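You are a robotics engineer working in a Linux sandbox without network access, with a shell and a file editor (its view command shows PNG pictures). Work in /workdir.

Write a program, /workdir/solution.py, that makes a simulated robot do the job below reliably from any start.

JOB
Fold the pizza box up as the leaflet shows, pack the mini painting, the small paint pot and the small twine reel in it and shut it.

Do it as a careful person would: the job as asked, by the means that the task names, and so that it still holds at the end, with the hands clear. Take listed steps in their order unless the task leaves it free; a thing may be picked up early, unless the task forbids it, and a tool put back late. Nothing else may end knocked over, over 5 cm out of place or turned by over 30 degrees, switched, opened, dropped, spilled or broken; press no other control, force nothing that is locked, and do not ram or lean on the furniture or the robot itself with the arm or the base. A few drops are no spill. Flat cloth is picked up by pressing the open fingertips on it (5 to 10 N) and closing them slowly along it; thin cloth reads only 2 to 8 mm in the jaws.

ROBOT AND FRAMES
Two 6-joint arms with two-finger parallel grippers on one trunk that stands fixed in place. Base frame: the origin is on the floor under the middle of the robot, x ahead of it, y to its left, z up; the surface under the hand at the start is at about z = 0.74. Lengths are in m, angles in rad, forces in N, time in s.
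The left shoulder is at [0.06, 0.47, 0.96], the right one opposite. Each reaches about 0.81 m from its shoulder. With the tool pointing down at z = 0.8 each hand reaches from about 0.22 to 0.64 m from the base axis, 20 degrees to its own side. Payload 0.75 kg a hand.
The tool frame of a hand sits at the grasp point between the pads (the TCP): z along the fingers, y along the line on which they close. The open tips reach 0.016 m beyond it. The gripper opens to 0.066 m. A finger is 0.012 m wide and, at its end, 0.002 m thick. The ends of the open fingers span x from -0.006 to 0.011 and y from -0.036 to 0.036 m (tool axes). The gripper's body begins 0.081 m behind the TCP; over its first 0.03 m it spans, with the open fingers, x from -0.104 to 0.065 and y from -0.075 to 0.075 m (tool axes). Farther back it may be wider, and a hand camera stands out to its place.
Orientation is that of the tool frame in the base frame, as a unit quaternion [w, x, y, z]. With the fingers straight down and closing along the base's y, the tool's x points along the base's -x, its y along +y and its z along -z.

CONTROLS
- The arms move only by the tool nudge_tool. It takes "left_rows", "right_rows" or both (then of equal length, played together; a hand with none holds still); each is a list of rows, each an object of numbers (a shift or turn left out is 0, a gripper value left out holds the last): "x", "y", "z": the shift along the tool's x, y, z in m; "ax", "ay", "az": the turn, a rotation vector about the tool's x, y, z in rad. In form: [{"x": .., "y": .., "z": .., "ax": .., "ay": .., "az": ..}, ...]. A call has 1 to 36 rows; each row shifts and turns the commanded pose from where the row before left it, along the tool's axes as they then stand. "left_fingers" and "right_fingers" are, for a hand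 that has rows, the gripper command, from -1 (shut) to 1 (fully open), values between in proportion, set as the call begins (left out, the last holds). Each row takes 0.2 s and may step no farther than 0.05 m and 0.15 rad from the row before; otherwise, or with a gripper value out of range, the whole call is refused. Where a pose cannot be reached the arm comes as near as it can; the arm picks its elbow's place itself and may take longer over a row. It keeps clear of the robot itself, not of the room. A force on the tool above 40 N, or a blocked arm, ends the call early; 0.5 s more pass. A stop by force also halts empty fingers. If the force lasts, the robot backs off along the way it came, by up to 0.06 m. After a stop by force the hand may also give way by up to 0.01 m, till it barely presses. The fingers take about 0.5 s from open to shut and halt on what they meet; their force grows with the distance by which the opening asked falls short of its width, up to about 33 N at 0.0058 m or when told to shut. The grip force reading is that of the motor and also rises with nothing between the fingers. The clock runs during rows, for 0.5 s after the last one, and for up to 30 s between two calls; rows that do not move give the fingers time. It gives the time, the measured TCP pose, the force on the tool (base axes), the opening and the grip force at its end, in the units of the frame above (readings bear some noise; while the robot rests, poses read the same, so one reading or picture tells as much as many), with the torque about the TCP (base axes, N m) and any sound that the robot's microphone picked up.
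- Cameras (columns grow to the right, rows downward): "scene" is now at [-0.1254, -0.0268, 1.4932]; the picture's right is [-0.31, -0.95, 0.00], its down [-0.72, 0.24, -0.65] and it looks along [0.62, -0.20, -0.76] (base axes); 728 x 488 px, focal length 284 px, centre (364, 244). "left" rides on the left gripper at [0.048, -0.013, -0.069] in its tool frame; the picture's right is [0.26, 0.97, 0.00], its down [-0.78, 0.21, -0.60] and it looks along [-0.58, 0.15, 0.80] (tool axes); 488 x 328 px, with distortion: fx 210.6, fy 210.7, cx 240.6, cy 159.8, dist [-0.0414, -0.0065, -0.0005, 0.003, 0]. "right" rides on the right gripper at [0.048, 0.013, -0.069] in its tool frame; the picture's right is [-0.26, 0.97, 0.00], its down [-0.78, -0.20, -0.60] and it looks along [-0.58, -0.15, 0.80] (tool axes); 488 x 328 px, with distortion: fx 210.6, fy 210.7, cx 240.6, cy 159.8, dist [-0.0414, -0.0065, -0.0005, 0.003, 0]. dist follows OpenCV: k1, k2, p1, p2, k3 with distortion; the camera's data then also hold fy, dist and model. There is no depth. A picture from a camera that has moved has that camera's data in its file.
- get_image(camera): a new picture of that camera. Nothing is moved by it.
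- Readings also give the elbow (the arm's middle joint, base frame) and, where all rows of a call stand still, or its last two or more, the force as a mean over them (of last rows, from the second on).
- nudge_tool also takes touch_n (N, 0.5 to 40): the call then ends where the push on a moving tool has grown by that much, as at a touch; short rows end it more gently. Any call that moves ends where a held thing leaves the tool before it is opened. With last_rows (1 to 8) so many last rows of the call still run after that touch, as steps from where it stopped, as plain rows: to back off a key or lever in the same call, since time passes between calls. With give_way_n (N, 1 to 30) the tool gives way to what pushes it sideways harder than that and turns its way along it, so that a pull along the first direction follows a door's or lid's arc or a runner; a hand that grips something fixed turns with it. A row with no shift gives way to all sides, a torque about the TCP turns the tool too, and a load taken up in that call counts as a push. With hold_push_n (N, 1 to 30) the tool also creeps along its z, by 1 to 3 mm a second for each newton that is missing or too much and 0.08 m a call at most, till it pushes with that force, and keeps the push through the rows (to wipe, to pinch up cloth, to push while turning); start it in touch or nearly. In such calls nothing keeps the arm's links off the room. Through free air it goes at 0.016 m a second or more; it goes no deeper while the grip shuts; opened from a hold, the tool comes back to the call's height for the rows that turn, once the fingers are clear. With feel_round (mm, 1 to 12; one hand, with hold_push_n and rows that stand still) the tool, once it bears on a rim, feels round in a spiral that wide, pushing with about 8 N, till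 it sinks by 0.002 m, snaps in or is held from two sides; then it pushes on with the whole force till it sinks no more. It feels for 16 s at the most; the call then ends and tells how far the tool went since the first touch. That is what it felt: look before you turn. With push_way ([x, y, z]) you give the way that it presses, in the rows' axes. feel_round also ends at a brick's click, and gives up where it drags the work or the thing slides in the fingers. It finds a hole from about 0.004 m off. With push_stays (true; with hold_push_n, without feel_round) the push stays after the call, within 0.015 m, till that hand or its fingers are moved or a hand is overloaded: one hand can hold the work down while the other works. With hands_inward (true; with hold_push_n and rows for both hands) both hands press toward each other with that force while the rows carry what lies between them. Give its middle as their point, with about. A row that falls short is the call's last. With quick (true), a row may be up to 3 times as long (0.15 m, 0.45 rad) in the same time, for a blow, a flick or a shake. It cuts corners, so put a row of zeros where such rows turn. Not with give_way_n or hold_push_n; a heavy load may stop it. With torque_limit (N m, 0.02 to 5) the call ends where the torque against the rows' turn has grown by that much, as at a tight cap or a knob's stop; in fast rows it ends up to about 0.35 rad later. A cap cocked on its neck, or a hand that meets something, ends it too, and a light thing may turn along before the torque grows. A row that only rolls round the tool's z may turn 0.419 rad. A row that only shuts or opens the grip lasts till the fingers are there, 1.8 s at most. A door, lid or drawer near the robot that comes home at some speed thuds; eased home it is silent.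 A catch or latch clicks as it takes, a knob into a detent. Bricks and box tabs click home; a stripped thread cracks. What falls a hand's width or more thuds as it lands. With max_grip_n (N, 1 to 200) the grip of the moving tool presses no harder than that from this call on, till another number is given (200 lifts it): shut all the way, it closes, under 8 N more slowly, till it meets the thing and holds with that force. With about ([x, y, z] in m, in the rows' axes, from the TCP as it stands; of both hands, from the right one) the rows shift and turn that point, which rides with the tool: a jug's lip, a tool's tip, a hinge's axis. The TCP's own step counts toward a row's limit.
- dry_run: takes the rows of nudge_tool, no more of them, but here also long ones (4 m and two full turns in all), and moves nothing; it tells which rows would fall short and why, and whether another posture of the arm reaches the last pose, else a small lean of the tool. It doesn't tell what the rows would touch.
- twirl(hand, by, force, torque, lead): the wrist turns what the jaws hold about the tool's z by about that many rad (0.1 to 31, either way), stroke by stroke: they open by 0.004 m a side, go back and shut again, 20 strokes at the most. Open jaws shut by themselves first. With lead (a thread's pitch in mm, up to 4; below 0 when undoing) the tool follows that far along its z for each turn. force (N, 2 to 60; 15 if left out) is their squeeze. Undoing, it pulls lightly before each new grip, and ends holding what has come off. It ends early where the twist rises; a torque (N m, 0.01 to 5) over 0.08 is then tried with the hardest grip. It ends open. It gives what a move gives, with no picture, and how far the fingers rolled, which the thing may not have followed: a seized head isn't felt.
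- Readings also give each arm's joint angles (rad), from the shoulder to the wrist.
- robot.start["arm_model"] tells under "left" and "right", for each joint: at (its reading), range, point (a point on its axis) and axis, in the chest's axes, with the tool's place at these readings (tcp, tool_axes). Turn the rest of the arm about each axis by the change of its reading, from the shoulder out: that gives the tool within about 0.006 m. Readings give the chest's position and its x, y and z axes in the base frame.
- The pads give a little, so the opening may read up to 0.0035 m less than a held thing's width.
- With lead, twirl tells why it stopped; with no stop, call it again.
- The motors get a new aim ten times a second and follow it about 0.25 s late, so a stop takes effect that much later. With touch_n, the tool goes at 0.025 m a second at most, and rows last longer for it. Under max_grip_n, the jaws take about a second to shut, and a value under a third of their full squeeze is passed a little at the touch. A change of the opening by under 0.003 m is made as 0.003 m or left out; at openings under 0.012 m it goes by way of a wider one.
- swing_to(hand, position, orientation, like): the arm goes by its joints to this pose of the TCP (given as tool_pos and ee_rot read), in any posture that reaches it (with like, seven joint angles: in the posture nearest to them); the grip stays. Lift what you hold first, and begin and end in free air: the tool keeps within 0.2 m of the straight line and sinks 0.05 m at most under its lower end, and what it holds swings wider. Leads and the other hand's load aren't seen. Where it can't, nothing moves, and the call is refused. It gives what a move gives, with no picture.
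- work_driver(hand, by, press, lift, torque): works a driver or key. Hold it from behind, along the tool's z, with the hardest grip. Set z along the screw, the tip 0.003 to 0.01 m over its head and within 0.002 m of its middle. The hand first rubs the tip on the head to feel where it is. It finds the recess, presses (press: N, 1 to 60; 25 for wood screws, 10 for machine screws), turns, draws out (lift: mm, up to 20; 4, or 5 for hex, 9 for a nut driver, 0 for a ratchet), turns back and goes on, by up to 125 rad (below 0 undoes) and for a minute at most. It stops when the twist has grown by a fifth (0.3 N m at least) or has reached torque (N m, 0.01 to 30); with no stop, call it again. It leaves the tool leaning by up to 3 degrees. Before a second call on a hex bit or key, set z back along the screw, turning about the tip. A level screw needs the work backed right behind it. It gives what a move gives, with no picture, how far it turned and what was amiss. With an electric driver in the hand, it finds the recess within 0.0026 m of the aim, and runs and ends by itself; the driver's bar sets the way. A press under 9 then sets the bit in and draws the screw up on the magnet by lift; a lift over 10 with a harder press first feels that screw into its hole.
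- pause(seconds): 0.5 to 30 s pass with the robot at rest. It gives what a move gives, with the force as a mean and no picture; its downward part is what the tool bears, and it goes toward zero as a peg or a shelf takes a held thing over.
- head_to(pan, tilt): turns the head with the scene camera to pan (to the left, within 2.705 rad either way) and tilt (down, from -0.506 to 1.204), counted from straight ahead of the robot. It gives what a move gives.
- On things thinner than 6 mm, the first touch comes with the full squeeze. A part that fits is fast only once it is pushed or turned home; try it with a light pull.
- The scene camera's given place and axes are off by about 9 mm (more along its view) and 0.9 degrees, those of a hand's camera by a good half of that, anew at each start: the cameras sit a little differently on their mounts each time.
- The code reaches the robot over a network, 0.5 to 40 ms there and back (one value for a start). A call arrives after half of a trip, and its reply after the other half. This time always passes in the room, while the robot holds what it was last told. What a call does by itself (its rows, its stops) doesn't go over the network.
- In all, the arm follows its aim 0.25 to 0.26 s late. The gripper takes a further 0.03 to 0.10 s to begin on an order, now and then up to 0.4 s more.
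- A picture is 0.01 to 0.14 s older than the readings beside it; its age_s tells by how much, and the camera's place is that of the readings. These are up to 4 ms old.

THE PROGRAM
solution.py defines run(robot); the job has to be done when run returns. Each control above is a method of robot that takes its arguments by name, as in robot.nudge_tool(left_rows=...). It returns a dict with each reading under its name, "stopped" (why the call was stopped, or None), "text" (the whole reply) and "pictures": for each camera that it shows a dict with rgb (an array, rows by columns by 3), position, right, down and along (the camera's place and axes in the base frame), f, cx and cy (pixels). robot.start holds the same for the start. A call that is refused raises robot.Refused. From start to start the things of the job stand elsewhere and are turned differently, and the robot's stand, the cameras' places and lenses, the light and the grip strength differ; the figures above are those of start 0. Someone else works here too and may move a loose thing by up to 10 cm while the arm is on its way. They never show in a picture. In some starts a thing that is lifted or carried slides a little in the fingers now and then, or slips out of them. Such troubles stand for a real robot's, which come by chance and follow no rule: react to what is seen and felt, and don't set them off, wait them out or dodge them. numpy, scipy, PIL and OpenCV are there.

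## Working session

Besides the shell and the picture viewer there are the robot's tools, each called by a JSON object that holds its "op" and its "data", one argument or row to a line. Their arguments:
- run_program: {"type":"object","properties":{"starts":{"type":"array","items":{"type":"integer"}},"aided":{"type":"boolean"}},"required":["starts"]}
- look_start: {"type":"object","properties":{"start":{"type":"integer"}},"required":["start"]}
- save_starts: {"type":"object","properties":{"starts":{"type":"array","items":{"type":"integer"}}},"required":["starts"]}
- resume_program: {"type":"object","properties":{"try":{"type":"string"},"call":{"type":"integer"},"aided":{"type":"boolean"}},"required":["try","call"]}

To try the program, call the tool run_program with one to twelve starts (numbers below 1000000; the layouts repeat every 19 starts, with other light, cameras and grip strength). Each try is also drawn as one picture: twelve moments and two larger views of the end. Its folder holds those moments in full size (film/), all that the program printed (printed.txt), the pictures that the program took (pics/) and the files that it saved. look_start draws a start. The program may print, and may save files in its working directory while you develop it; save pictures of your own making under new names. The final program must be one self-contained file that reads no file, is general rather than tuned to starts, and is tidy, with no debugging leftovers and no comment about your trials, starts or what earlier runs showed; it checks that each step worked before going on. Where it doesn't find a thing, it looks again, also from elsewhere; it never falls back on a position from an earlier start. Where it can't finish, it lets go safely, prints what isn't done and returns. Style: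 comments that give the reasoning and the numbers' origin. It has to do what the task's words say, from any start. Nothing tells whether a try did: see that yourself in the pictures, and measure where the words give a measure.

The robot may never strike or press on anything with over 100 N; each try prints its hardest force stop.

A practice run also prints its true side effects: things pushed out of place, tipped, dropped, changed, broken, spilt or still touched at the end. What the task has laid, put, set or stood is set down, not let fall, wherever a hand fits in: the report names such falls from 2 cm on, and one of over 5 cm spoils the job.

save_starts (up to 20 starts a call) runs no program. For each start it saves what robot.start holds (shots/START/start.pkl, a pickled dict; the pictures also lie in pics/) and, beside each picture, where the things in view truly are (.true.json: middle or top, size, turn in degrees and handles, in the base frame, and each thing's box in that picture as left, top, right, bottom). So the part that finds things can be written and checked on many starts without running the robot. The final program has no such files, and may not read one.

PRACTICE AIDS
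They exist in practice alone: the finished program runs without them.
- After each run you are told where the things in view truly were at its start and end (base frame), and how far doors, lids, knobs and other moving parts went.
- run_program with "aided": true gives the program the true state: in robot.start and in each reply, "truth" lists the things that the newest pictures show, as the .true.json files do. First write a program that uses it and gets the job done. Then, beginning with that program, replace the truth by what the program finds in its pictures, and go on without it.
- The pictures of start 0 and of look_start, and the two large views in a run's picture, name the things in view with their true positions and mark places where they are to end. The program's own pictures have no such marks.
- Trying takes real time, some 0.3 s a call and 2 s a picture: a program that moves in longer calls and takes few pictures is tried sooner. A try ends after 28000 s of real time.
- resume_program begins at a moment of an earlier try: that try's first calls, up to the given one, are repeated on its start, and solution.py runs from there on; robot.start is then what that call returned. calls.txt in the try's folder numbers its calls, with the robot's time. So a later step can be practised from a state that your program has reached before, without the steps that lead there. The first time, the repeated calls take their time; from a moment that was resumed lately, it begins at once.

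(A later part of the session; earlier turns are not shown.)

```bash
cd /workdir && cat src/d_room.py src/e_job.py
```

```text
# ---------------------------------------------------------------- the things round the box

PLATE_FRONT, PLATE_TOP = 0.18, 0.845    # the robot keeps its hands this clear of its own base plate
TRAY = np.array([0.135, 0.055])         # half length and width
TRAY_TOP = TABLE + 0.025                # with the things on it
# The leaflet is an A3 sheet that leans back by about 30 degrees. On a top view at FIGURES_AT its two
# large pictures of the shut box measure 63 square cm each; they lie this far behind its foot and
# to the left of its middle.
LEAFLET_HALF, LEAFLET_LEAN, LEAFLET_TOP = 0.21, 30, TABLE + 0.265
FIGURES_AT, FIGURE_AREA, FIGURES = TABLE + 0.04, 0.0063, np.array([[0.0351, 0.101], [0.0295, -0.102]])


def rectangle(half):
    return np.array([[1, 1], [1, -1], [-1, -1], [-1, 1]]) * half


def circle(radius):
    a = np.linspace(0, 2 * np.pi, 32, endpoint=False)
    return radius * np.column_stack([np.cos(a), np.sin(a)])


def turned_shapes(polygons, turns, cell, ring):
    """Templates for best_match: the polygons at each of the turns (degrees), with a ring round them."""
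    half = int(max(np.linalg.norm(p, axis=1).max() for p in polygons) / cell) + ring + 2
    return {turn: ringed(drawn([p @ rot_z(turn)[:2, :2].T for p in polygons], cell, half), ring)
            for turn in np.radians(turns)}


def local(points, place):
    """Horizontal coordinates of points in the frame of a thing at place (x, y, turn)."""
    return (points[..., :2] - place[:2]) @ rot_z(place[2])[:2, :2]


class Room:
    """What the hands and the box have to keep clear of, from a scene picture without the arms."""

    CELL = 0.003
    XS, YS = np.arange(0.1, 0.95, CELL), np.arange(-0.9, 0.7, CELL)

    def __init__(self, shot, camera, box):
        view = level_view(shot.rgb, camera, self.XS, self.YS, TABLE + 0.008)
        light, tint = view.mean(-1), tint_of(view)
        # The tray is bluish grey; whatever else is not bare table may be a thing on it.
        bare = (np.abs(tint) < 0.04) & (light > 0.78)
        votes = ((tint < -0.035) & (light > 0.52) & (light < 0.85)) - 1.0 * bare
        tray, fit = best_match(votes, self.XS, self.YS,
                               turned_shapes([rectangle(TRAY)], range(-90, 90, 2), self.CELL, 4))
        self.tray = tray if fit > 0.45 else None
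        self.leaflet = self.find_leaflet(level_view(shot.rgb, camera, self.XS, self.YS, FIGURES_AT))

        # The table, or what is seen of it, ends at the first row or column with no bare spot.
        ends = (bare[:, np.abs(self.YS - box.place[1]) < 0.5].mean(1) < 0.08) & (self.XS < box.place[0])
        self.near_edge = self.XS[np.flatnonzero(ends).max(initial=0)]
        ends = ((light > 0.75)[np.abs(self.XS - 0.4) < 0.12].mean(0) < 0.3) & (self.YS < box.place[1] - 0.3)
        self.right_edge = self.YS[np.flatnonzero(ends).max(initial=0)]

    def find_leaflet(self, view):
        """The middle of the leaflet's foot and its turn."""
        _, _, sizes, middles = cv2.connectedComponentsWithStats((tint_of(view) > 0.12).astype(np.uint8))
        spots = middles[:, ::-1] * self.CELL + [self.XS[0], self.YS[0]]
        spots = spots[np.abs(sizes[:, 4] * self.CELL ** 2 / FIGURE_AREA - 1) < 0.3]
        apart = FIGURES[0] - FIGURES[1]
        for left, right in itertools.permutations(spots, 2):
            turn = wrap(np.arctan2(*(left - right)[::-1]) - np.arctan2(*apart[::-1]))
            if abs(np.linalg.norm(left - right) - np.linalg.norm(apart)) < 0.012 and abs(turn) < 0.8:
                return np.r_[left - rot_z(turn)[:2, :2] @ FIGURES[0], turn]
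        return None

    def on_table(self, points):
        return np.minimum(points[..., 0] - self.near_edge, points[..., 1] - self.right_edge)

    @staticmethod
    def from_plate(points):
        z = points[..., 2]      # the flat card passes under it
        return np.where(z > TABLE + 0.012, np.maximum(points[..., 0] - PLATE_FRONT, z - PLATE_TOP), 1.0)

    def room_at(self, points):
        """How far points are from the base plate, the tray and the leaflet (below 0 inside)."""
        z = points[..., 2]
        tray = np.maximum((np.abs(local(points, self.tray)) - TRAY).max(-1), z - TRAY_TOP)
        behind, aside = np.moveaxis(local(points, self.leaflet), -1, 0)
        leaflet = np.maximum((z - TABLE) * sind(LEAFLET_LEAN) - behind * cosd(LEAFLET_LEAN),
                             np.maximum(np.abs(aside) - LEAFLET_HALF, z - LEAFLET_TOP))
        return np.minimum(self.from_plate(points), np.minimum(tray, leaflet))


# ---------------------------------------------------------------- working on the box

PARK = {"left": np.array([0.28, 0.50, 1.03]), "right": np.array([0.28, -0.55, 1.03])}  # out of the scene's view
HOVER = 80              # mm from the table to the fingertips, between two moves; the walls are 51 high
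EASE_AS_LENGTH = 0.06   # m of room that count as much as 1 rad of a joint's ease
ROOMY, AMPLE = 0.008, 0.022     # room with which the box is left where it is, and beyond which more is no gain
U, V = np.eye(3)[:2]


class Pose:
    """A hand's pose in the box's frame: the tool's `point` lies `at` (mm) and pushes with `force` (N)."""

    def __init__(self, at, R, point=TIP, force=(0, 0, 0), width=OPEN):
        self.at, self.R, self.point = np.array(at, float), R, point
        self.force, self.width = np.array(force, float), width

    def but(self, at=None, force=(0, 0, 0)):
        return Pose(self.at if at is None else at, self.R, self.point, force, self.width)

    def at_height(self, z):
        return self.but(np.r_[self.at[:2], z])

    def hover(self):
        return self.at_height(max(self.at[2], HOVER))

    def tool(self, place):
        """The tool's (p, R) with the box at a place, or at each of many."""
        turn = rot_z(place[..., 2])
        origin = np.stack([place[..., 0], place[..., 1], np.full(place.shape[:-1], TABLE)], -1)
        return origin + turn @ (self.at * MM - self.R @ self.point), turn @ self.R


def leaning(toward_u, toward_v, closing):
    """A tool that points down while its body leans by so many degrees toward u and v."""
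    return tool_axes(-np.r_[np.tan(np.radians([toward_u, toward_v])), 1], np.array(closing, float))


class Bench(Hands):
    """Knows where the box is, moves it where there is room, and brings the hands to it."""

    def __init__(self, robot):
        super().__init__(robot)
        self.left, self.right = self.arms["left"], self.arms["right"]
        self.box = self.room = self.scene_error = None
        self.looked = None      # the arm that looked last, and its posture then
        self.undone = []        # what could not be made sure of

    # ---- finding out

    def from_above(self):
        shot = self.shot("scene")
        return shot, shot.given.moved(self.scene_error)

    def find_things(self):
        """Finds the flat blank and what stands round it; turns the head until all of it is seen."""
        for aside in (None, 0.0, -0.35, 0.35):
            if aside is not None:
                self.note(self.robot.head_to(pan=aside, tilt=0.9))
            above = self.shot("scene")
            self.box, fit = find_box(above, above.given, [Box([0.4, -0.1, 0])], np.arange(-60, 61, 2), 0.35)
            self.room = Room(above, above.given, self.box)
            if fit > 0.45 and self.room.tray is not None and self.room.leaflet is not None:
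                return above
        raise Stuck("the blank, the tray and the leaflet were not all found")

    def survey_postures(self, arm, count):
        """Postures, as unlike as can be, from which the arm's camera sees much of the blank."""
        outline = self.box.points(EDGES[0][::4], EDGES[2][::4])
        found = []
        for turn, lean, way, x, y, z in itertools.product(
                np.radians(range(-120, 121, 60)), (0.15, 0.55), np.radians(range(0, 360, 60)),
                (0.31, 0.38), self.box.place[1] + np.array([-0.12, 0.04, 0.2]), (0.84, 0.9)):
            p = np.array([x, y, z])
            R = rot(lean * np.array([np.cos(way), np.sin(way), 0])) @ rot_z(turn) @ DOWN
            q = arm.inverse(p, R)
            # As long as the arm's errors are unknown, it needs 4 cm of room.
            if arm.ease(q) < 0.1 or abs(q[3]) > 1.0 or self.room.room_at(arm.hull(q, OPEN)).min() < 0.04:
                continue
            camera = arm.given_camera.carried(p, R)
            at = camera.project(outline)
            lowest = np.where(np.abs(at[:, 0] - 240) < 80, 310, 130)    # the fingers fill the lower corners
            seen = (at > 10).all(1) & (at[:, 0] < 478) & (at[:, 1] < lowest)
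            found.append((np.sum(seen / np.linalg.norm(outline - camera.t, axis=1)), q))
        found.sort(key=lambda entry: -entry[0])
        good = [q for _, q in found[:max(count * 4, len(found) // 4)]]
        chosen = good[:1]
        while len(chosen) < min(count, len(good)):
            chosen.append(max(good, key=lambda q: min(np.linalg.norm((q - c) * [2, 1, 1, 2, 2, 0.5])
                                                      for c in chosen)))
        return sorted(chosen, key=lambda q: q[5])

    def survey(self):
        """Finds the blank, and measures on it the errors of the cameras and of the joint readings."""
        for arm in self.arms.values():
            self.swing(arm, PARK[arm.name], DOWN)
        for _ in range(3):
            above = self.find_things()
            camera, _ = fit_camera_to_box(above, above.given, self.box, (6, 3, 2))
            views = self.views_of_blank(self.right) + self.views_of_blank(self.left)
            again = self.shot("scene")
            good, bad = Matches(again, camera, self.box, 2).tally(camera, self.box)
            if bad > 0.5 * good:
                continue        # someone has moved the blank meanwhile
            if min(sum(shot.name == name for shot, _ in views) for name in HANDS) < 3:
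                continue
            self.scene_error, self.box, misfit = calibrate(self.arms, above, camera, self.box, views)
            room = Room(*self.from_above(), self.box)
            if misfit < 0.6 and room.tray is not None and room.leaflet is not None:
                self.room = room
                for arm in self.arms.values():
                    arm.correct(arm.usual_offsets)
                return
        raise Stuck("the cameras could not be measured on the blank")

    def views_of_blank(self, arm):
        shots, views = [], []
        for q in self.survey_postures(arm, 7):
            self.travel(arm, q, OPEN)
            shots.append(self.shot(arm.name))
        self.park(arm)
        arm.mount = fit_mount(arm, shots)
        for shot in shots:
            fits = [fit_camera_to_box(shot, arm.camera(shot.joints).moved(np.r_[0, 0, 0, 0, 0, turn]), self.box,
                                      (30, 16, 8, 4, 2)) for turn in (0, -0.07, 0.07)]
            camera, agreeing = max(fits, key=lambda fit: fit[1])
            if agreeing > 60:
                views.append((shot, camera))
        return views

    def look(self, arm=None, guesses=()):
        """Measures the box anew, and with an arm's camera that arm's errors in its present posture."""
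        for _ in range(3):
            above, camera = self.from_above()
            box, play, share = track(self.box, above, camera, guesses, arm, arm and self.shot(arm.name))
            if share > 0.5:
                self.box = box
                if arm:
                    arm.correct(arm.usual_offsets + play)
                self.looked = (arm, arm.goal) if arm else None
                return
            for each in self.arms.values():     # look again with nothing in the way
                self.park(each)
            arm = None
        raise Stuck("the box is not as it should look")

    # ---- moving the hands

    def play(self, arm, postures, width=None, **options):
        self.looked = None
        return super().play(arm, postures, width, **options)

    def clearance(self, arm, postures):
        """The least room that the hand has in each of the postures."""
        hull = arm.hull(np.array(postures), OPEN)
        room = np.minimum(self.room.room_at(hull), hull[..., 2] - TABLE)
        other = self.left if arm is self.right else self.right
        card = self.box.cloud()
        for points, radius, below in ((other.hull(other.goal, OPEN), 0.035, False),
                                      (card[card[:, 2] > TABLE + 0.01], 0.02, True)):
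            apart = hull[:, :, None] - points
            if below:       # the hand is not to pass under any card either
                gap = np.maximum(np.linalg.norm(apart[..., :2], axis=-1) - radius, apart[..., 2])
            else:
                gap = np.linalg.norm(apart, axis=-1) - radius
            room = np.minimum(room, gap.min(-1, initial=1.0))
        return room.min(-1)

    def travel(self, arm, q, width=None):
        """By the joints to a posture in free air, on a way lifted as far as is needed."""
        if arm.lost:
            self.swing(arm, *arm.forward(arm.joints))
        needed = min(0.015, *self.clearance(arm, [arm.goal, q])) - 0.002
        ways = []
        for lift in (0.0, 0.03, 0.06, 0.1, 0.15):
            stops = [arm.goal, q]
            for end in stops[:2] if lift else ():
                p, R = arm.forward(end)
                raised = arm.inverse(p + lift * (UP + 0.3 * unit(PARK[arm.name] - p)), R)
                stops.insert(-1, raised if arm.ease(raised) > -0.1 and abs(raised - end).max() < 1.5 else end)
            path = []
            for a, b in zip(stops, stops[1:]):
                n = int(max(1, np.ceil(np.abs((b - a) / [1, 1, 1, 1.6, 1.6, 2]).max() / 0.06)))
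                path += [a + (b - a) * i / n for i in range(1, n + 1)]
            ways.append((self.clearance(arm, path).min(), path))
            if ways[-1][0] >= needed:
                break
        self.play(arm, max(ways, key=lambda way: way[0])[1] + [q], width)

    def park(self, arm):
        q = arm.inverse(PARK[arm.name], DOWN)
        if np.abs(q - arm.goal).max() > 0.1:
            self.travel(arm, q)

    def follow(self, arm, poses, width=None, step=0.012, **options):
        """Straight moves through Poses."""
        return self.move(arm, [pose.tool(self.box.place) for pose in poses], width, step, **options)

    def push(self, arm, poses, width=None, most=32, **options):
        """A row for each of the Poses, with its force."""
        postures, q = [], arm.goal
        for pose in poses:
            p, R = pose.tool(self.box.place)
            postures.append(arm.pressing(p + R @ pose.point, R, pose.point, self.box.R @ pose.force, q, most))
            q = postures[-1][0]
        return self.play(arm, postures, width, **options)

    def where(self, arm, point=TIP):
        """Where a point of the tool truly is, in the box's frame (mm)."""
        p, R = arm.pose()
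        return (p + R @ point - self.box.origin) @ self.box.R / MM

    def hold_down(self, arm, pose, force):
        """Pins the card to the table with the shut fingertips."""
        self.follow(arm, [pose.at_height(9)], 0.0, max_grip_n=200)
        self.push(arm, [pose.but(force=-UP * f) for f in np.linspace(3, force, 3)])

    def withdraw(self, arm, width=None, way=UP):
        """Backs the hand out, upward unless told otherwise, whatever it may brush against."""
        for _ in range(3):
            p, R = arm.forward(arm.goal)
            rise = max(0.01, TABLE + (HOVER + 15) * MM - p[2]) / way[2]
            try:
                if self.move(arm, [(p + way * 0.003, R), (p + way * rise, R)], width, max_grip_n=200):
                    return
            except Stopped:
                pass

    # ---- placing the box

    def room_for(self, work, places):
        """The least room (m) that the work [(arm, Poses)] has with the box at each of the places."""
        least = np.full(len(places), 1.0)
        for arm, poses in work:
            for pose in poses:
                q = arm.inverse(*pose.tool(places))
                hull, commanded = arm.hull(q, pose.width), arm.hull(q - arm.offsets, pose.width)
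                room = np.minimum(self.room.room_at(hull), self.room.from_plate(commanded))
                room = np.where(hull[..., 2] < TABLE + 0.004, np.minimum(room, self.room.on_table(hull)), room)
                least = np.minimum(least, np.minimum(room.min(-1), arm.ease(q) * EASE_AS_LENGTH))
        return least

    def room_for_box(self, places, drift=np.zeros(3)):
        points = (self.box.points(EDGES[0][::9], EDGES[2][::9]) - self.box.origin) @ self.box.R + drift
        points = points @ np.swapaxes(rot_z(places[:, 2]), -1, -2) + np.c_[places[:, :2], [TABLE] * len(places)][:, None]
        return np.minimum(self.room.room_at(points).min(-1), self.room.on_table(places) - 0.08)

    def handles(self):
        """Poses in which the right hand can move the box: clamping a side wall, else pressing on the bottom."""
        clamps = [Pose((s * 91.6, 0, 28), leaning(0, lean, closing), width=0.045)
                  for s, name in ((1, "far side"), (-1, "near side")) if self.box[name] > 65
                  for lean in (-10, -25) for closing in (U, -U)]
        return clamps or [Pose((u, 0, 3), leaning(0, lean, closing), force=-15 * UP, width=0.0)
                          for u in (-40, 0, 50) for lean in (0, -20) for closing in (V, U)]

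    def better_place(self, works, drift, least):
        """A handle and the place to which it can bring the box, where a work has more than `least` room."""
        here, handles = self.box.place, self.handles()
        turns = here[2:] if handles[0].force.any() else np.radians(np.arange(-28, 29, 4))  # pressing only slides it
        places = np.array(list(itertools.product(np.arange(0.28, 0.53, 0.008), np.arange(-0.28, 0.03, 0.012), turns)))
        room = np.minimum(self.room_for_box(places, drift) + ROOMY, AMPLE)
        places, room = places[room > least], room[room > least]
        room = np.minimum(room, np.max([self.room_for(work, places) for work in works], axis=0))
        way = np.linalg.norm((places - here) * [1, 1, 0.2], axis=1)
        for k in np.argsort(0.04 * way - room)[:200]:
            path = np.linspace(here, places[k], 9)
            passing = self.room_for_box(path)
            if room[k] > least and passing.min() > min(passing[0], 0.003) - 0.002:
                grips = [self.room_for([(self.right, [handle, handle.hover()])], path).min() for handle in handles]
                if max(grips) > 0:
                    return handles[np.argmax(np.minimum(grips, 0.015))], places[k]
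        return None

    def shift(self, handle, place):
        arm, pressing = self.right, handle.force.any()
        self.park(self.left)
        self.approach(arm, handle)
        places = np.linspace(self.box.place, place, 12)[1:]
        try:
            if pressing:
                # The fingers grip the card better (0.55) than the card grips the table (0.35).
                self.hold_down(arm, handle, -handle.force[2])
                force = handle.force - 0.35 * handle.force[2] * unit(np.r_[place[:2] - self.box.place[:2], 0])
                postures = [arm.pressing(p + R @ TIP, R, TIP, force, arm.goal) for p, R in map(handle.tool, places)]
                self.play(arm, postures + postures[-1:])
            else:
                name = "far side" if handle.at[0] > 0 else "near side"
                astride = handle.but(handle.at + np.sign(handle.at[0]) * U * 35 * cosd(self.box[name]))
                self.follow(arm, [astride.hover(), astride], handle.width)
                self.follow(arm, [handle, handle], 0.0, max_grip_n=20)
                self.move(arm, list(map(handle.tool, places)), step=0.02)
                self.grip(arm, 0.04, max_grip_n=200)
            self.box = Box(place, self.box.angles)
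        except Stopped:
            self.box = Box((self.box.place + place) / 2, self.box.angles)
        self.withdraw(arm, None if pressing else 0.04)
        self.look()

    def approach(self, arm, pose):
        """Brings the hand over a pose and looks from there, unless it has just done that."""
        q = arm.reach(*pose.hover().tool(self.box.place))
        if not (self.looked and self.looked[0] is arm and np.abs(q - self.looked[1]).max() < 0.2):
            self.travel(arm, q, pose.width)
            self.look(arm)
        self.travel(arm, arm.reach(*pose.hover().tool(self.box.place)), pose.width)

    def prepare(self, works, drift=np.zeros(3)):
        """Makes room for one of the works [(arm, Poses)] and brings its hands over their first poses.

        drift is how the work may push the box along. Returns the number of the work chosen."""
        def rooms():
            here = self.box.place[None]
            return np.minimum([self.room_for(work, here)[0] for work in works],
                              self.room_for_box(here, drift)[0] + ROOMY)

        for _ in range(6):
            room = rooms()
            move = self.better_place(works, drift, room.max() + 0.004) if room.max() < ROOMY else None
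            if move:
                self.shift(*move)
                continue
            if room.max() < -0.012:
                raise Stuck("there is no room to work in")
            chosen = int(np.argmax(np.minimum(room, AMPLE)))
            for arm in self.arms.values():
                if all(arm is not used for used, _ in works[chosen]):
                    self.park(arm)
            for arm, poses in works[chosen]:
                self.approach(arm, poses[0])
            if rooms()[chosen] > min(room[chosen], ROOMY) - 0.004:      # else it has been moved meanwhile
                return chosen
        raise Stuck("the box does not stay where it is put")
```

```bash
cd /workdir && cat src/f_fold.py
```

```text
# ---------------------------------------------------------------- folding

# The creases spring back: bent to an angle they come to rest at about 0.55 of it, less 5 degrees.
# So each has to be bent nearly double to stay upright.

class Pinch:
    """Folds a panel up with one hand: one fingertip pins the card inside the crease, the other takes the edge.

    The hand tilts about the inner fingertip. Lengths are in mm, angles in degrees."""

    # Where to take each panel: a point of its crease, the way to its edge, and its width.
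    PANELS = {"far side": ((91.6, 0, 3), U, 48), "near side": ((-91.6, 0, 3), -U, 48),
              "far wing": ((87, -250, 3), U, 40), "near wing": ((-87, -250, 3), -U, 40),
              "flap": ((0, -327.4, 3), -V, 40.2)}

    def __init__(self, bench, name, side):
        self.bench, self.arm, self.side = bench, bench.right, side
        self.crease, self.out, self.length = self.PANELS[name]
        self.anchor = self.inside(18)
        self.tilt, self.eased = 0.0, 0.0

    def inside(self, by):
        return self.crease - self.out * (by + 2)        # the fingertip is 2 mm thick

    def pose(self, tilt, width, force=(0, 0, 0), anchor=None):
        R = tool_axes(self.out * sind(tilt) - UP * cosd(tilt), -self.side * (self.out * cosd(tilt) + UP * sind(tilt)))
        return Pose(self.anchor if anchor is None else anchor, R, finger(self.side, (width + 4) * MM), force, width * MM)

    def extremes(self):
        near, far = self.inside(13), self.inside(self.length + 2)
        return [self.pose(0, 66, anchor=near), self.pose(-4, 66, anchor=near), self.pose(25, 50, anchor=near),
                self.pose(50, 50, anchor=near), self.pose(50, 15, anchor=near), self.pose(36, 20, anchor=far)]

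    @property
    def width(self):
        return self.arm.width / MM

    def land(self, inside, tilt, width, force):
        self.anchor, self.tilt, self.eased = self.inside(inside), tilt, 0.0
        pose = self.pose(tilt, width)
        self.bench.follow(self.arm, [pose.at_height(70), pose.at_height(9)], pose.width, max_grip_n=200)
        self.bench.push(self.arm, [pose.but(force=-UP * f) for f in np.linspace(4, force, 3)], most=28)

    def step(self, tilt, width, opening, grip, down, inward=0.0, rate=5.0, rows=1):
        """Tilts on, `rate` degrees a row, while the inner fingertip stays pressed on its spot.

        width is what the jaws are expected to come to, opening what they are told."""
        # A call ends at a force reading of 40 N, so press less while it is over 31.
        excess = self.arm.force - 31
        self.eased = max(0.0, self.eased + (excess if excess > 0 else excess / 2))
        force = -UP * max(8, down - self.eased) - self.out * inward
        rows = max(rows, int(abs(tilt - self.tilt) / rate) + 1)
        widths = np.linspace(self.width if abs(width - self.width) <= 5 else width, width, rows + 1)[1:]
        poses = [self.pose(t, w, force) for t, w in zip(np.linspace(self.tilt, tilt, rows + 1)[1:], widths)]
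        self.tilt = tilt
        self.bench.push(self.arm, poses, None if opening is None else opening * MM, 31, max_grip_n=grip)

    def lift(self, angle):
        """From flat: squeezes the panel's edge and tilts, so that the edge comes along by friction."""
        reach = self.length * cosd(angle)
        inside = min(18, 61.5 - reach)
        width, tilt = inside + reach, -1.0
        self.land(inside, -3.6 if angle < 3 else tilt, width + 4.5, 25)
        if angle < 3:
            # Both fingertips bear now, one on the card and one on the table: ease the outer one
            # off the table, or it would stick there.
            inner, outer = (self.bench.where(self.arm, finger(s * self.side, self.arm.width)) for s in (1, -1))
            tilt = np.degrees((outer[2] - inner[2]) / self.width) + 0.45
            self.step(tilt, self.width, None, 200, 25, rows=2)
        self.step(tilt, width, width - 8, 9, 25, 2, rows=3)
        self.anchor[:2] = self.bench.where(self.arm, finger(self.side, self.arm.width + 4 * MM))[:2]
        # The edge needs 10 N of squeeze to come along, but as the hand tilts, more than 12 N pushes
        # the card through under the inner finger.
        for k, (tilt, grip, down, inward, rate) in enumerate(LIFT):
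            if self.arm.squeeze < 3 and k > 0:
                return
            self.step(tilt, self.width - 1, reach - 16 if k == 0 else None, grip, down, inward, rate)

    def close_on(self, inside, angle, most_tilt, upto):
        """With the panel's edge well up the outer pad, closing the jaws bends it on."""
        self.land(inside, 0, 66, 17)
        last = None
        angles = np.arange(angle + 8, upto + 0.1)
        for a in angles:
            tilt = np.clip(a - (78 if angle < 60 else 88), 0, most_tilt)
            # The opening at which the pad touches the edge, or its tip the panel's face.
            width = ((self.length * cosd(a) + inside) * cosd(tilt) + (self.length * sind(a) - 1.5) * sind(tilt)
                     + 1.5 * sind(a - tilt))
            if a - tilt > 85:
                width = max(width, (inside * sind(a) + 1.5 * (1 + cosd(a))) / sind(a - tilt))
            if last is None or tilt - last[0] >= 16 or last[1] - width >= 8 or a == angles[-1]:
                last = (tilt, width)
                self.step(tilt, max(width, self.width - 9), max(0, width - 1), 12, 17, 2)

    def fold(self, angle, upto):
        self.close_on(min(self.length + 2, 61 - self.length * cosd(angle)), angle, 50, upto)

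    def flatten(self, angle, tilt):
        """With the inner finger beyond the panel's reach, the outer one lays it down; the less tilt, the flatter."""
        self.close_on(self.length + 2, angle, 36, 150)
        for t in np.linspace(36, tilt, int((36 - tilt) / 11) + 2):
            self.step(t, 20, 20, 200, 24, 3)

    def leave(self):
        """Lets the panel spring back slowly, so that it does not fling the box, and lifts the hand."""
        tilt, width = self.tilt, self.width
        n = int((66 - width) / 8) + 1
        for k in range(n + 1):
            now = width + (66 - width) * k / n
            with contextlib.suppress(Stopped):
                self.step(tilt * (1 - k / n), now, now if k else None, 12, 12)
        self.bench.withdraw(self.arm, OPEN)


LIFT = ((6, 18, 26, 6, 1.8), (19, 15, 26, 6, 1.8), (34, 12, 24, 3, 2.5), (48, 12, 22, 2, 3))


def toward(angle):
    """The direction in the box's (v, z) plane at an angle from v."""
    return np.array([0, cosd(angle), sind(angle)])


def on_roll(front, rolled, out):
    """The point `out` mm from the roll on the inner wall's outside, the roll's two creases sharing `rolled`."""
    return (np.array([0, 96.4, 1.5]) + 48.2 * toward(front) + 6 * toward(front + rolled / 2)
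            + out * toward(front + rolled) + 1.5 * toward(front + rolled - 90))


def on_lid(back, lid, out, off=0.0):
    """The point `out` mm from the lid's crease and `off` mm from the card's middle toward its outside."""
    return (np.array([0, -96.5, 1.5]) + 48 * toward(180 - back) + out * toward(180 - back - lid)
            + off * toward(270 - back - lid))


def pitched(axis):
    """A tool that closes in the box's (v, z) plane, its body lying toward(axis) from its tips."""
    return tool_axes(-toward(axis), toward(axis - 90))


class Folder(Bench):
    """The leaflet's steps. Each is tried, looked at, and tried again where it fell short."""

    def fold_up(self, name, least, upto=141):
        """Steps 2 and 6: a side wall, wing or flap, till it rests at `least` degrees or more."""
        pinches = [Pinch(self, name, side) for side in (1, -1)]
        flattest = 22 if name.endswith("side") else 32
        for _ in range(14):
            if self.box[name] >= least:
                return
            pinch = pinches[self.prepare([[(self.right, p.extremes())] for p in pinches], -0.015 * pinches[0].out)]
            angle = self.box[name]
            with contextlib.suppress(Stopped):
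                if angle < 22:
                    pinch.lift(angle)
                elif angle < 62:
                    pinch.fold(angle, upto)
                else:
                    pinch.flatten(angle, flattest)
            pinch.leave()
            self.look(self.right, [{name: a} for a in range(0, 118, 3)])
            if angle >= 62:
                flattest = max(5, flattest - 10)
            elif angle >= 22:
                upto = min(141, upto + 8)
        raise Stuck("the %s does not stay up" % name)

    def ear_moves(self, s, e):
        """How the right hand folds the ear at the corner (s u, e v): (opening, step, Poses) for each call.

        One finger sweeps the ear round, then the jaws squeeze it against the side wall."""
        lean = 20 * (e > 0)     # the front ears are at the end of the arm's reach

        def pose(inward, beyond, z, out=0, width=0.0, spans=OPEN):
            at = (s * (91.7 - inward), e * (92.9 + beyond + (46 - z) * 0.7 * np.tan(np.radians(lean))), z)
            return Pose(at, leaning(s * out, -e * lean, e * U), finger(s * e, width), width=width or spans)

        return [(OPEN, 0.01, [pose(-50, 10, 14, 0, OPEN), pose(-36, 30, 13, 4, OPEN), pose(-12, 45, 12, 10, OPEN)]),
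                (0.04, 0.01, [pose(10, 48, 12, 10, 0.04), pose(26, 38, 14, 10, 0.04), pose(30, 22, 18, 5, 0.04),
                              pose(24, 4, 20, 0, 0.04)]),
                (0.026, 0.017, [pose(16, 4, 20, 0, 0.026)]),
                (0.012, 0.017, [pose(14, 4, 20, 0, 0.012), pose(12, 20, 20, 0, 0.012), pose(0, 21, 20, 0, 0.012)]),
                (0.056, 0.022, [pose(-32, 21, 20, 0, 0.056)]),
                (None, 0.01, [pose(-4, 0, 20), pose(0, -30, 20)]),
                (None, 0.012, [pose(-2, 22, 20)])]

    def fold_ear(self, side, end):
        """Step 3. The left hand pins the front of the blank, or the box would just turn."""
        name = "%s %s ear" % (side, end)
        moves = self.ear_moves(1 if side == "far" else -1, 1 if end == "front" else -1)
        pins = [Pose((0, 185, 3), leaning(-10, lean, (-0.35, 1, 0)), width=0.0) for lean in (28, 38)]
        extremes = [moves[0][2][0], moves[0][2][2], moves[1][2][1], moves[4][2][0], moves[5][2][1]]
        for _ in range(4):
            pin = pins[self.prepare([[(self.left, [pin]), (self.right, extremes)] for pin in pins])]
            with contextlib.suppress(Stopped):
                self.hold_down(self.left, pin, 21)
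                for width, step, poses in moves[:-1]:
                    self.follow(self.right, poses, width, step)
                self.grip(self.right, 0.014 * (end == "front"), max_grip_n=10)
                self.grip(self.right, 0.056, max_grip_n=200)
                self.follow(self.right, moves[-1][2])
            self.withdraw(self.right, 0.056)
            self.withdraw(self.left)
            self.look(self.right, [{name: a} for a in range(-45, 130, 4)])
            if self.box[name] > 72:
                return
        raise Stuck("the %s does not stay in" % name)

    def look_at_front(self):
        self.look(self.left, [{"front": front, "top": rolled * 0.55, "inner": rolled * 0.45}
                              for front in range(0, 96, 6) for rolled in (0, 10, 20, 32, 46, 62, 80, 100, 125, 175)
                              if rolled <= 2 * front + 10])

    def pin_floor(self):
        return Pose((0, -65, 3), leaning(0, -30, U), width=0.0)

    def raise_front(self):
        """Step 4, while the right hand pins the bottom: the left pries the edge up, then lifts from under it."""
        arm, tip = self.left, finger(1, OPEN)
        steep, flat = leaning(-10, 15, V), leaning(-10, 30, V)
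        pry = [Pose((0, v, 0.6), steep, tip, (0, along, down)) for v, along, down in
               ((206, 0, -4), (202, 0, -5), (198.3, -3, -5), (198.3, -7, -5), (198.3, -11, -4), (198.3, -11, 0))]
        pry_up = [Pose(on_roll(a, 0.7 * a, 47.7) + 0.8 * UP, steep, tip, 2.5 * toward(a + 90) - 11 * toward(1.3 * a))
                  for a in (2, 6, 11, 17, 23)]
        under = [Pose((0, v, z), flat, tip) for v, z in ((212, 2), (203, 1), (192, 1.5))]
        lift = [Pose(on_roll(a, rolled, 40), flat, tip)
                for a, rolled in ((10, 15), (30, 22), (50, 24), (70, 24), (86, 24))]
        for _ in range(8):
            if self.box["front"] > 28:
                return
            self.prepare([[(self.right, [self.pin_floor()]), (arm, [pry[0], under[0], lift[-1]])]])
            gap = on_roll(self.box["front"], self.box["top"] + self.box["inner"], 47)[2]
            with contextlib.suppress(Stopped):
                self.hold_down(self.right, self.pin_floor(), 20)
                if gap < 7:
                    self.follow(arm, [pry[0].but((0, 208, 4))], OPEN)
                    self.push(arm, pry)
                    self.push(arm, pry_up)
                    self.follow(arm, [pry[0].but((0, v, z)) for v, z in ((196, 35), (204, 25), (212, 10))], step=0.015)
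                else:
                    self.follow(arm, [under[0].hover(), under[0].at_height(10)], OPEN)
                self.follow(arm, under, step=0.007)
                self.follow(arm, lift, step=0.008)
                self.follow(arm, lift[3:1:-1] + [under[0].but((0, v, z)) for v, z in ((170, 70), (185, 80), (185, 110))])
            self.withdraw(arm)
            self.withdraw(self.right)
            self.look_at_front()
        raise Stuck("the front wall does not come up")

    def roll_front(self):
        """Step 5: one finger leads the inner wall over and down, and the jaws close it on the front wall."""
        arm = self.left

        def pose(front, rolled, out, lean, width, off=0, force=0):
            return Pose(on_roll(front, rolled, out) + off * toward(front + rolled - 90), leaning(-5, lean, V),
                        finger(-1, width * MM), force * toward(front + rolled + 90) * [0, 0.3, 1], width * MM)

        over = [pose(88, 95, 42, 10, 52, force=4), pose(90, 110, 42, 4, 48, force=6),
                pose(90, 125, 43, 0, 46, force=7), pose(90, 135, 45, 0, 44, force=7)]
        shut = [(width * MM, Pose((0, 99, z), leaning(-5, 0, V), finger(1, max(width, 9) * MM), -UP * force))
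                for width, z, force in ((44, 8, 7), (36, 6, 5), (28, 6, 4), (20, 6, 3), (12, 6, 3), (0, 6, 3))]
        for _ in range(4):
            front, rolled = self.box["front"], self.box["top"] + self.box["inner"]
            if front > 80 and rolled > 160:
                return
            up = [pose(a, max(b, rolled), 42, lean, 56) for a, b, lean in
                  ((55, 22, 40), (72, 28, 35), (86, 35, 30), (86, 60, 22), (87, 80, 16)) if a > front]
            start = pose(front, rolled + 5, 42, 40, 56, off=15)
            self.prepare([[(self.right, [self.pin_floor()]), (arm, [start.at_height(start.at[2] + 30), start,
                                                                    over[0], over[-1], shut[0][1]])]])
            with contextlib.suppress(Stopped):
                self.hold_down(self.right, self.pin_floor(), 20)
                self.follow(arm, [start] + up, 0.056, 0.008)
                for width, each in [(each.width, each) for each in over if each.at[1] < up[-1].at[1] + 5] + shut:
                    self.push(arm, [each, each], width, max_grip_n=200)
                self.grip(arm, 0.03)
            self.withdraw(arm, max(0.03, arm.width))
            self.withdraw(self.right)
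            self.look_at_front()
        raise Stuck("the inner wall does not stay rolled over")

    def click_front(self):
        """The tabs go home when the double wall is squeezed and the pads are then pushed down along it."""
        arm = self.left
        for attempt, grip in enumerate((17, 24, 24, 30, 17, 24, 24, 30)):
            if self.heard.count("click") >= 2:
                return
            astride = Pose(((-10, 25)[attempt // 4], 93, 24), leaning(-5, 0, V), width=0.025)
            if attempt % 4 == 0:
                self.prepare([[(self.right, [self.pin_floor()]), (arm, [astride, astride.at_height(5)])]])
            with contextlib.suppress(Stopped):
                self.hold_down(self.right, self.pin_floor(), 20)
                self.follow(arm, [astride], astride.width)
                self.grip(arm, 0.0, max_grip_n=grip)
                self.grip(arm, 0.0)
                for force, rows in ((16, 3), (30, 3), (12, 2)):
                    self.push(arm, [astride.but(astride.at - 12 * UP, -UP * force)] * rows, most=36)
                self.grip(arm, astride.width)
            self.withdraw(arm, astride.width)
            self.withdraw(self.right)
        self.look_at_front()
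        if self.heard.count("click") < 2:
            self.undone.append("the inner wall's tabs were not heard to click")

    def look_at_lid(self, arm):
        self.look(arm, [{"back": back, "lid": lid} for back in range(0, 93, 6) for lid in range(0, 93, 6)
                        if lid <= back + 6])

    def raise_back(self):
        """Step 7, while the left hand pins the bottom: the right lifts the lid by its flap, then forks it over."""
        arm = self.right
        pin = Pose((0, 10, 3), leaning(0, 35, V), width=0.0)

        def by_flap(back, out=20):
            flap = 180 - back - self.box["flap"]
            return Pose(on_lid(back, 0, 183 + min(4, 0.15 * back)) + out * toward(flap),
                        pitched(flap + min(12, 0.3 * back)), width=0.04)

        def fork(back, lid, out, off, axis):
            return Pose(on_lid(back, lid, out, off), pitched(axis), finger(-1, OPEN))

        over = [fork(*step) for step in ((35, 3, 165, 2, 145), (55, 7, 162, 2, 135), (70, 10, 160, 2, 120),
                                         (85, 15, 160, 2, 100), (90, 33, 160, 2, 82))]
        back_again = [fork(*step) for step in ((85, 15, 160, 2, 100), (60, 12, 160, 2, 122), (38, 10, 165, 5, 138),
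                                               (38, 10, 225, 5, 138))]
        for _ in range(6):
            back, lid = self.box["back"], self.box["lid"]
            if back + lid > 35:
                return
            if back + lid < 9:
                self.prepare([[(self.left, [pin]), (arm, [by_flap(0, 70), by_flap(0), by_flap(58)])]])
                with contextlib.suppress(Stopped):
                    self.hold_down(self.left, pin, 15)
                    self.follow(arm, [by_flap(0, 70), by_flap(0)], 0.04)
                    self.grip(arm, 0.0, max_grip_n=20)
                    self.follow(arm, [by_flap(a) for a in np.r_[np.linspace(5, 58, 11), np.linspace(53, 18, 7)]], step=0.02)
                    self.grip(arm, 0.04, max_grip_n=200)
                    self.follow(arm, [by_flap(18, 75)], step=0.02)
            else:
                under = [fork(back, lid, *step) for step in
                         ((215, -90, 110), (225, -20, 125), (205, 15, 135), (168, 12, 140))]
                self.prepare([[(self.left, [pin]), (arm, under[:2] + over[::2])]])
                with contextlib.suppress(Stopped):
                    self.hold_down(self.left, pin, 15)
                    self.follow(arm, under, OPEN, 0.02)
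                    self.follow(arm, over + back_again)
            self.withdraw(arm, max(0.04, arm.width))
            self.withdraw(self.left)
            self.look_at_lid(None)
        raise Stuck("the back wall does not stay up")

    def shut_lid(self):
        """Step 8. The right hand lays the lid down with one finger while its other backs the back wall.

        The left first stops the box from sliding, then wipes the flap in behind the front wall.
        The lid has no catch: it holds because the flap springs against the inner wall."""
        right, left = self.right, self.left

        def lean(back, lid, out, off, axis, force=0):
            return Pose(on_lid(back, lid, out, off), pitched(axis), finger(1, 0.06), force * toward(90 - back - lid), 0.06)

        def wipe(v, z, tilt):
            return Pose((0, v, z), leaning(-3, tilt, -U), np.array([0.008, 0, 0.017]), width=0.04)

        def press(force, *steps):
            poses = [lean(90, lid, 52, 2, axis, force) for lid, axis in steps]
            self.push(right, poses + poses[-1:])

        stop = Pose((0, 115, 40), leaning(-5, 55, V), width=0.0)
        for _ in range(3):
            back, lid = self.box["back"], self.box["lid"]
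            behind = [lean(back, lid, *step) for step in ((235, 70, 150), (215, 45, 150), (130, 30, 155), (105, 15, 160))]
            over = [lean(*step) for step in ((55, 14, 90, 2, 162), (70, 20, 75, 2, 160), (85, 25, 62, 2, 150),
                                             (90, 35, 55, 2, 142), (90, 48, 52, 2, 136)) if step[0] + step[1] > back + lid]
            self.prepare([[(left, [stop, stop.but((0, 100, 32)), wipe(110, 56, 0), wipe(86, 56, 10)]),
                           (right, behind[::3] + over[::2] + [lean(90, 90, 52, 2, 107)])]])
            with contextlib.suppress(Stopped):
                self.follow(left, [stop.but((0, 112, 32)), stop.but((0, 100, 32))], 0.0, 0.008)
                self.follow(right, behind, 0.06, 0.02)
                self.follow(right, over)
                press(4, (55, 132), (61, 128), (67, 124))
                self.follow(left, [stop.but((0, 150, 50)), stop.but((0, 170, 90))], step=0.02)
                self.box = self.box.bent({"back": 90, "lid": 65})
                self.travel(left, left.reach(*wipe(150, 90, 10).tool(self.box.place)), 0.04)
                self.follow(left, [wipe(135, 60, 3)], step=0.02)
                self.follow(left, [wipe(110, 56, 0), wipe(100, 56, 2), wipe(92, 56, 6), wipe(86, 56, 10)], step=0.006)
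                press(5, (72, 120), (78, 116))
                self.follow(left, [wipe(87, 56, 15)], step=0.006)
                press(7, (84, 112))
                self.follow(left, [wipe(110, 60, 15), wipe(150, 100, 15)], step=0.02)
                press(11, (90, 107))
            self.withdraw(left)
            self.withdraw(right)
            self.box = self.box.bent({"flap": 88})
            for arm in (left, right):
                self.park(arm)
            self.look_at_lid(None)
            if self.box["back"] > 82 and self.box["lid"] > 84:
                return
        raise Stuck("the lid does not stay shut")
```

```bash
cd /workdir && cat harness.py solution.py mk.py
```

```text
"""dev helpers: call counting, checkpoints, truth printing"""
import signal, time, pickle, os, sys, numpy as np, cv2, traceback
import core
from core import *
np.set_printoptions(precision=1,suppress=True,linewidth=200)
def _late(*a): raise SystemExit('WATCHDOG')
signal.signal(signal.SIGALRM,_late); T0=time.time(); LIMIT=[2400]
def pet():
    if time.time()-T0>LIMIT[0]: _late()
    signal.alarm(240)
class Spy:
    def __init__(s,robot,n=0):
        pet(); s.r=robot; s.n=n; s.start=robot.start; s.Refused=robot.Refused
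        s.truth={t['name']:t for t in robot.start.get('truth',[])}; s.fresh={}; s.pics=[]; s.raw={}; s.last=robot.start; s.npic=0
    def __getattr__(s,k):
        def f(**kw):
            s.n+=1; pet()
            r=getattr(s.r,k)(**kw)
            if k!='get_image': s.last=r
            else:
                s.npic+=1
                s.fresh={t['name']:t for t in r.get('truth',[])}; s.truth.update(s.fresh); s.raw[kw['camera']]=r['pictures'][kw['camera']]
            if r['stopped']: print('   [%d] STOPPED'%s.n,r['stopped'][:150],'@',caller())
            for l in r['text'].split('\n'):
                if any(w in l.lower() for w in ('sound','click','thud','hear','short','slip')): print('   [%d]'%s.n,l[:150],'@',caller())
            return r
        return f
def caller():
    fs=[f for f in traceback.extract_stack() if f.filename.endswith('core.py') and f.name not in ('play','move','follow','push','grip')]
    return ' '.join('%s:%d'%(f.name,f.lineno) for f in fs[-3:])
def save(job,name):
    r=job.robot; job.robot=None
    pickle.dump((r.n,job.__dict__),open(f'ck_{name}.pkl','wb')); job.robot=r
    print('CHECKPOINT',name,'call',r.n,'t=%.0f real %.0f cpu %.0f'%(r.last['time'],time.time()-T0,time.process_time()))
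def load(robot,path,cls=None):
    n,d=pickle.load(open('/workdir/runs/'+path+'.pkl','rb'))
    j=(cls or Dev).__new__(cls or Dev); j.__dict__.update(d); j.robot=Spy(robot,n)
    return j
TN={'left side':'far side','right side':'near side','left front ear':'far front ear','right front ear':'near front ear','left back ear':'far back ear','right back ear':'near back ear','front wall':'front','wall top':'top','inner wall':'inner','back wall':'back','lid':'lid','left lid wing':'far wing','right lid wing':'near wing','lid flap':'flap'}
SH={'far side':'fS','near side':'nS','far front ear':'fFE','near front ear':'nFE','far back ear':'fBE','near back ear':'nBE','front':'F','top':'T','inner':'I','back':'B','lid':'L','far wing':'fW','near wing':'nW','flap':'P'}
def true_angles(job):
    T=job.robot.truth
    return {v:T['pizza box '+k]['now'] for k,v in TN.items() if 'pizza box '+k in T}
def true_place(job):
    b=job.robot.truth.get('pizza box')
    return np.array([*b['centre'][:2],wrap(np.radians(b['yaw']+180))]) if b else None
def keep_pic(job,cam,tag):
    p=job.robot.raw[cam]; im=p['rgb'][...,::-1].copy()
    if cam=='scene':
        c=Camera.of(p).project(np.array([job.box.place[0],job.box.place[1]-0.05,0.79])); k=p['f']*0.4
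        M=np.array([[k/244,0,c[0]-k],[0,k/244,c[1]-k*328/488]])
        im=cv2.warpAffine(im,M,(488,328),flags=cv2.INTER_CUBIC|cv2.WARP_INVERSE_MAP)
    else: im=im[::-1,::-1].copy()
    cv2.putText(im,'%d %s'%(job.robot.n,tag),(4,16),0,0.55,(0,0,255),2)
    job.robot.pics.append(im); P=job.robot.pics[-16:]; w=4 if len(P)>6 else 3
    P=P+[im*0]*(-len(P)%w)
    cv2.imwrite('sheet.png',np.vstack([np.hstack(P[i:i+w]) for i in range(0,len(P),w)]))
def snap(job,cam='scene',tag=''):
    job.robot.get_image(camera=cam); keep_pic(job,cam,tag)
    print('[%d]'%job.robot.n,tag,' '.join('%s=%.0f'%(SH[k],v) for k,v in true_angles(job).items() if abs(v)>1),true_place(job)*[1000,1000,57.3] if true_place(job) is not None else '')
_track=core.track
JOB=[None]
def logged_track(box,above,camera,guesses,arm=None,near=None):
    j=JOB[0]; t=time.process_time(); out=_track(box,above,camera,guesses,arm,near); b,play,share=out
    if j is None: return out
    ta,tp=true_angles(j),true_place(j)
    worked={n for g in guesses for n in g}
    s=' '.join('%s=%.0f'%(SH[k],b[k])+('(%+.0f)'%(b[k]-ta[k]) if k in ta and abs(b[k]-ta[k])>2.5 else '')+('!!' if k in ta and abs(b[k]-ta[k])>8 else '') for k in SH if k in worked or abs(b[k]-box[k])>4 or abs(b[k]-ta.get(k,b[k]))>4)
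    e=''
    if tp is not None:
        d=(b.place-tp)*[1000,1000,57.3]
        if getattr(j,'gauge',None) is None: j.gauge=d
        e='err %s'%(d-j.gauge)
    print('[%d] look %s %s | at %s %s play %.0f share %.2f %.1fs'%(j.robot.n,arm.name[0] if arm else '-',s,np.round(b.place*[1000,1000,57.3]),e,np.abs(play).max()*1e3,share,time.process_time()-t))
    import copy
    pickle.dump(dict(box=(box.place,box.angles),above=j.robot.raw['scene'],err=j.scene_error,guesses=guesses,arm=arm,near=(j.robot.raw[arm.name],near.joints,near.width) if arm else None,truth=(tp,ta),gauge=getattr(j,'gauge',None),out=(b.place,b.angles,play,share)),open('look_%04d.pkl'%j.robot.n,'wb'))
    if guesses or share<0.6: keep_pic(j,arm.name if arm else 'scene',' '.join(SH[k] for k in worked))
    return out
core.track=logged_track
Base=getattr(core,'Job',Folder)
class Dev(Base):
    def look(self,*a,**k):
        JOB[0]=self; return super().look(*a,**k)
    def shift(self,handle,place):
        print('[%d] shift'%self.robot.n,'press' if handle.force.any() else 'clamp',handle.at,'from',np.round(self.box.place*[1000,1000,57.3]),'to',np.round(place*[1000,1000,57.3]))
        return super().shift(handle,place)
    def prepare(self,works,drift=np.zeros(3)):
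        t=time.process_time(); k=super().prepare(works,drift); here=self.box.place[None]
        print('[%d] prepared %s: %d rooms'%(self.robot.n,sys._getframe(1).f_code.co_name,k),np.array([self.room_for(w,here)[0] for w in works])*1e3,'box %.1f'%(self.room_for_box(here,drift)[0]*1e3),'%.1fs'%(time.process_time()-t))
        return k
def rep(j,a,tag=''):
    L=j.robot.last; t=[j.where(a,finger(s,a.width)) for s in (1,-1)]
    print(f'[{j.robot.n}]',tag,'tips',t[0],t[1],'w %.1f'%(a.width*1e3),'F',j.box.R.T@np.array(L[a.name+'_contact_force']),'grip',L[a.name+'_grip_force'])
STEPS=[('cal',lambda j:j.survey()),
 ('fs',lambda j:j.fold_up('far side',84)),('ns',lambda j:j.fold_up('near side',84)),
 ('e1',lambda j:j.fold_ear('near','back')),('e2',lambda j:j.fold_ear('far','back')),('e3',lambda j:j.fold_ear('far','front')),('e4',lambda j:j.fold_ear('near','front')),
 ('rf',lambda j:j.raise_front()),('roll',lambda j:j.roll_front()),('click',lambda j:j.click_front()),
 ('fw',lambda j:j.fold_up('far wing',86)),('nw',lambda j:j.fold_up('near wing',86)),('flap',lambda j:j.fold_up('flap',48,125)),
 ('back',lambda j:j.raise_back()),('lid',lambda j:j.shut_lid())]
def quiet():
    global OUT
    OUT=sys.stdout; sys.stdout=open('log.txt','w',buffering=1)
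def go(robot,ck=None,last=None,steps=None):
    quiet()
    steps=steps or STEPS; names=[n for n,_ in steps]
    if ck: j=load(robot,ck); first=names.index(ck.split('ck_')[1])+1
    else: j=Dev(Spy(robot)); first=0
    JOB[0]=j
    try:
        for n,f in steps[first:names.index(last)+1 if last else None]:
            f(j); save(j,n)
    except (Stuck,Stopped,robot.Refused) as e:
        print('FAILED in',n,repr(e),traceback.format_exc()[-500:] if not isinstance(e,Stuck) else '')
    if j.box is not None: snap(j,'scene','end')
    print(''.join(open('log.txt').readlines()[-2:]),file=OUT)
    return j
def angle_now(j,name,arm=None):
    for c in ([arm.name] if arm else [])+['scene']:
        j.robot.get_image(camera=c)
        k=[a for a,b in TN.items() if b==name][0]
        if 'pizza box '+k in j.robot.fresh: return j.robot.fresh['pizza box '+k]['now']
    return np.nan
def verbose_pinch(name):
    st=Pinch.step
    def step(p,tilt,width,opening,grip,down,*a,**k):
        try: st(p,tilt,width,opening,grip,down,*a,**k)
        finally:
            j=p.bench; L=j.robot.last; t=[j.where(p.arm,finger(s*p.side,p.arm.width)) for s in (1,-1)]
            an=angle_now(j,name or p.name,p.arm); b=j.robot.fresh.get('pizza box')
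            print('  [%d] t%.1f op %s g%d in %s out %s w %.1f F %s sq %.0f | %.0f'%(j.robot.n,tilt,opening and round(opening),grip,t[0],t[1],p.width,np.round(j.box.R.T@np.array(L['right_contact_force'])),p.arm.squeeze,an),b['centre'][:2] if b else '')
    Pinch.step=step
import sys; sys.path.insert(0,'/workdir')
from harness import *
def lift3(self,inside,G,inward,rate,down=26):
    width = inside + self.length
    self.land(inside, -3.6, width + 4.5, down)
    inner, outer = (self.bench.where(self.arm, finger(s * self.side, self.arm.width)) for s in (1, -1))
    tilt = np.degrees((outer[2] - inner[2]) / self.width) + 0.45
    self.step(tilt, self.width, None, 200, down, rows=2)
    self.step(tilt, width, width - 8, 9, down, 2, rows=3); w=[self.width-self.length]
    self.anchor[:2] = self.bench.where(self.arm, finger(self.side, self.arm.width + 4 * MM))[:2]
    self.step(tilt, self.width-1, self.width - 6, G, down, inward, rows=2); w.append(self.width-self.length); sq=self.arm.squeeze
    try: self.step(24, self.width-1, None, G, down, inward, rate)
    finally: self.note='d %s sq %.0f %.0f'%(np.round(w+[self.width-self.length],1),sq,self.arm.squeeze)
def run(robot):
    quiet(); j=Dev(Spy(robot)); JOB[0]=j; j.survey(); save(j,'cal')
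    k=int(abs(j.box.place[1])*1e4)
    SETS=[(9,14,4,1.0),(18,14,4,1.0),(9,18,6,1.0),(18,18,6,1.0)]
    for name in ('far wing','flap','far side','near side','near wing'):
      for attempt in range(3):
        if j.box[name]>3: break
        p=SETS[k%4]; k+=1
        pinches = [Pinch(j, name, side) for side in (1, -1)]
        try: pinch = pinches[j.prepare([[(j.right, q.extremes())] for q in pinches], -0.015 * pinches[0].out)]; pinch.note=''
        except Stuck as e: print('RES',name,e); break
        with contextlib.suppress(Stopped): lift3(pinch,*p)
        pinch.leave(); j.look(j.right, [{name: a} for a in range(0, 30, 3)])
        print('RES',p,name,pinch.side,pinch.note,'rest %.1f'%true_angles(j)[name])
import glob
open('core.py','w').write(''.join(open(f).read() for f in sorted(glob.glob('src/*.py'))))
```

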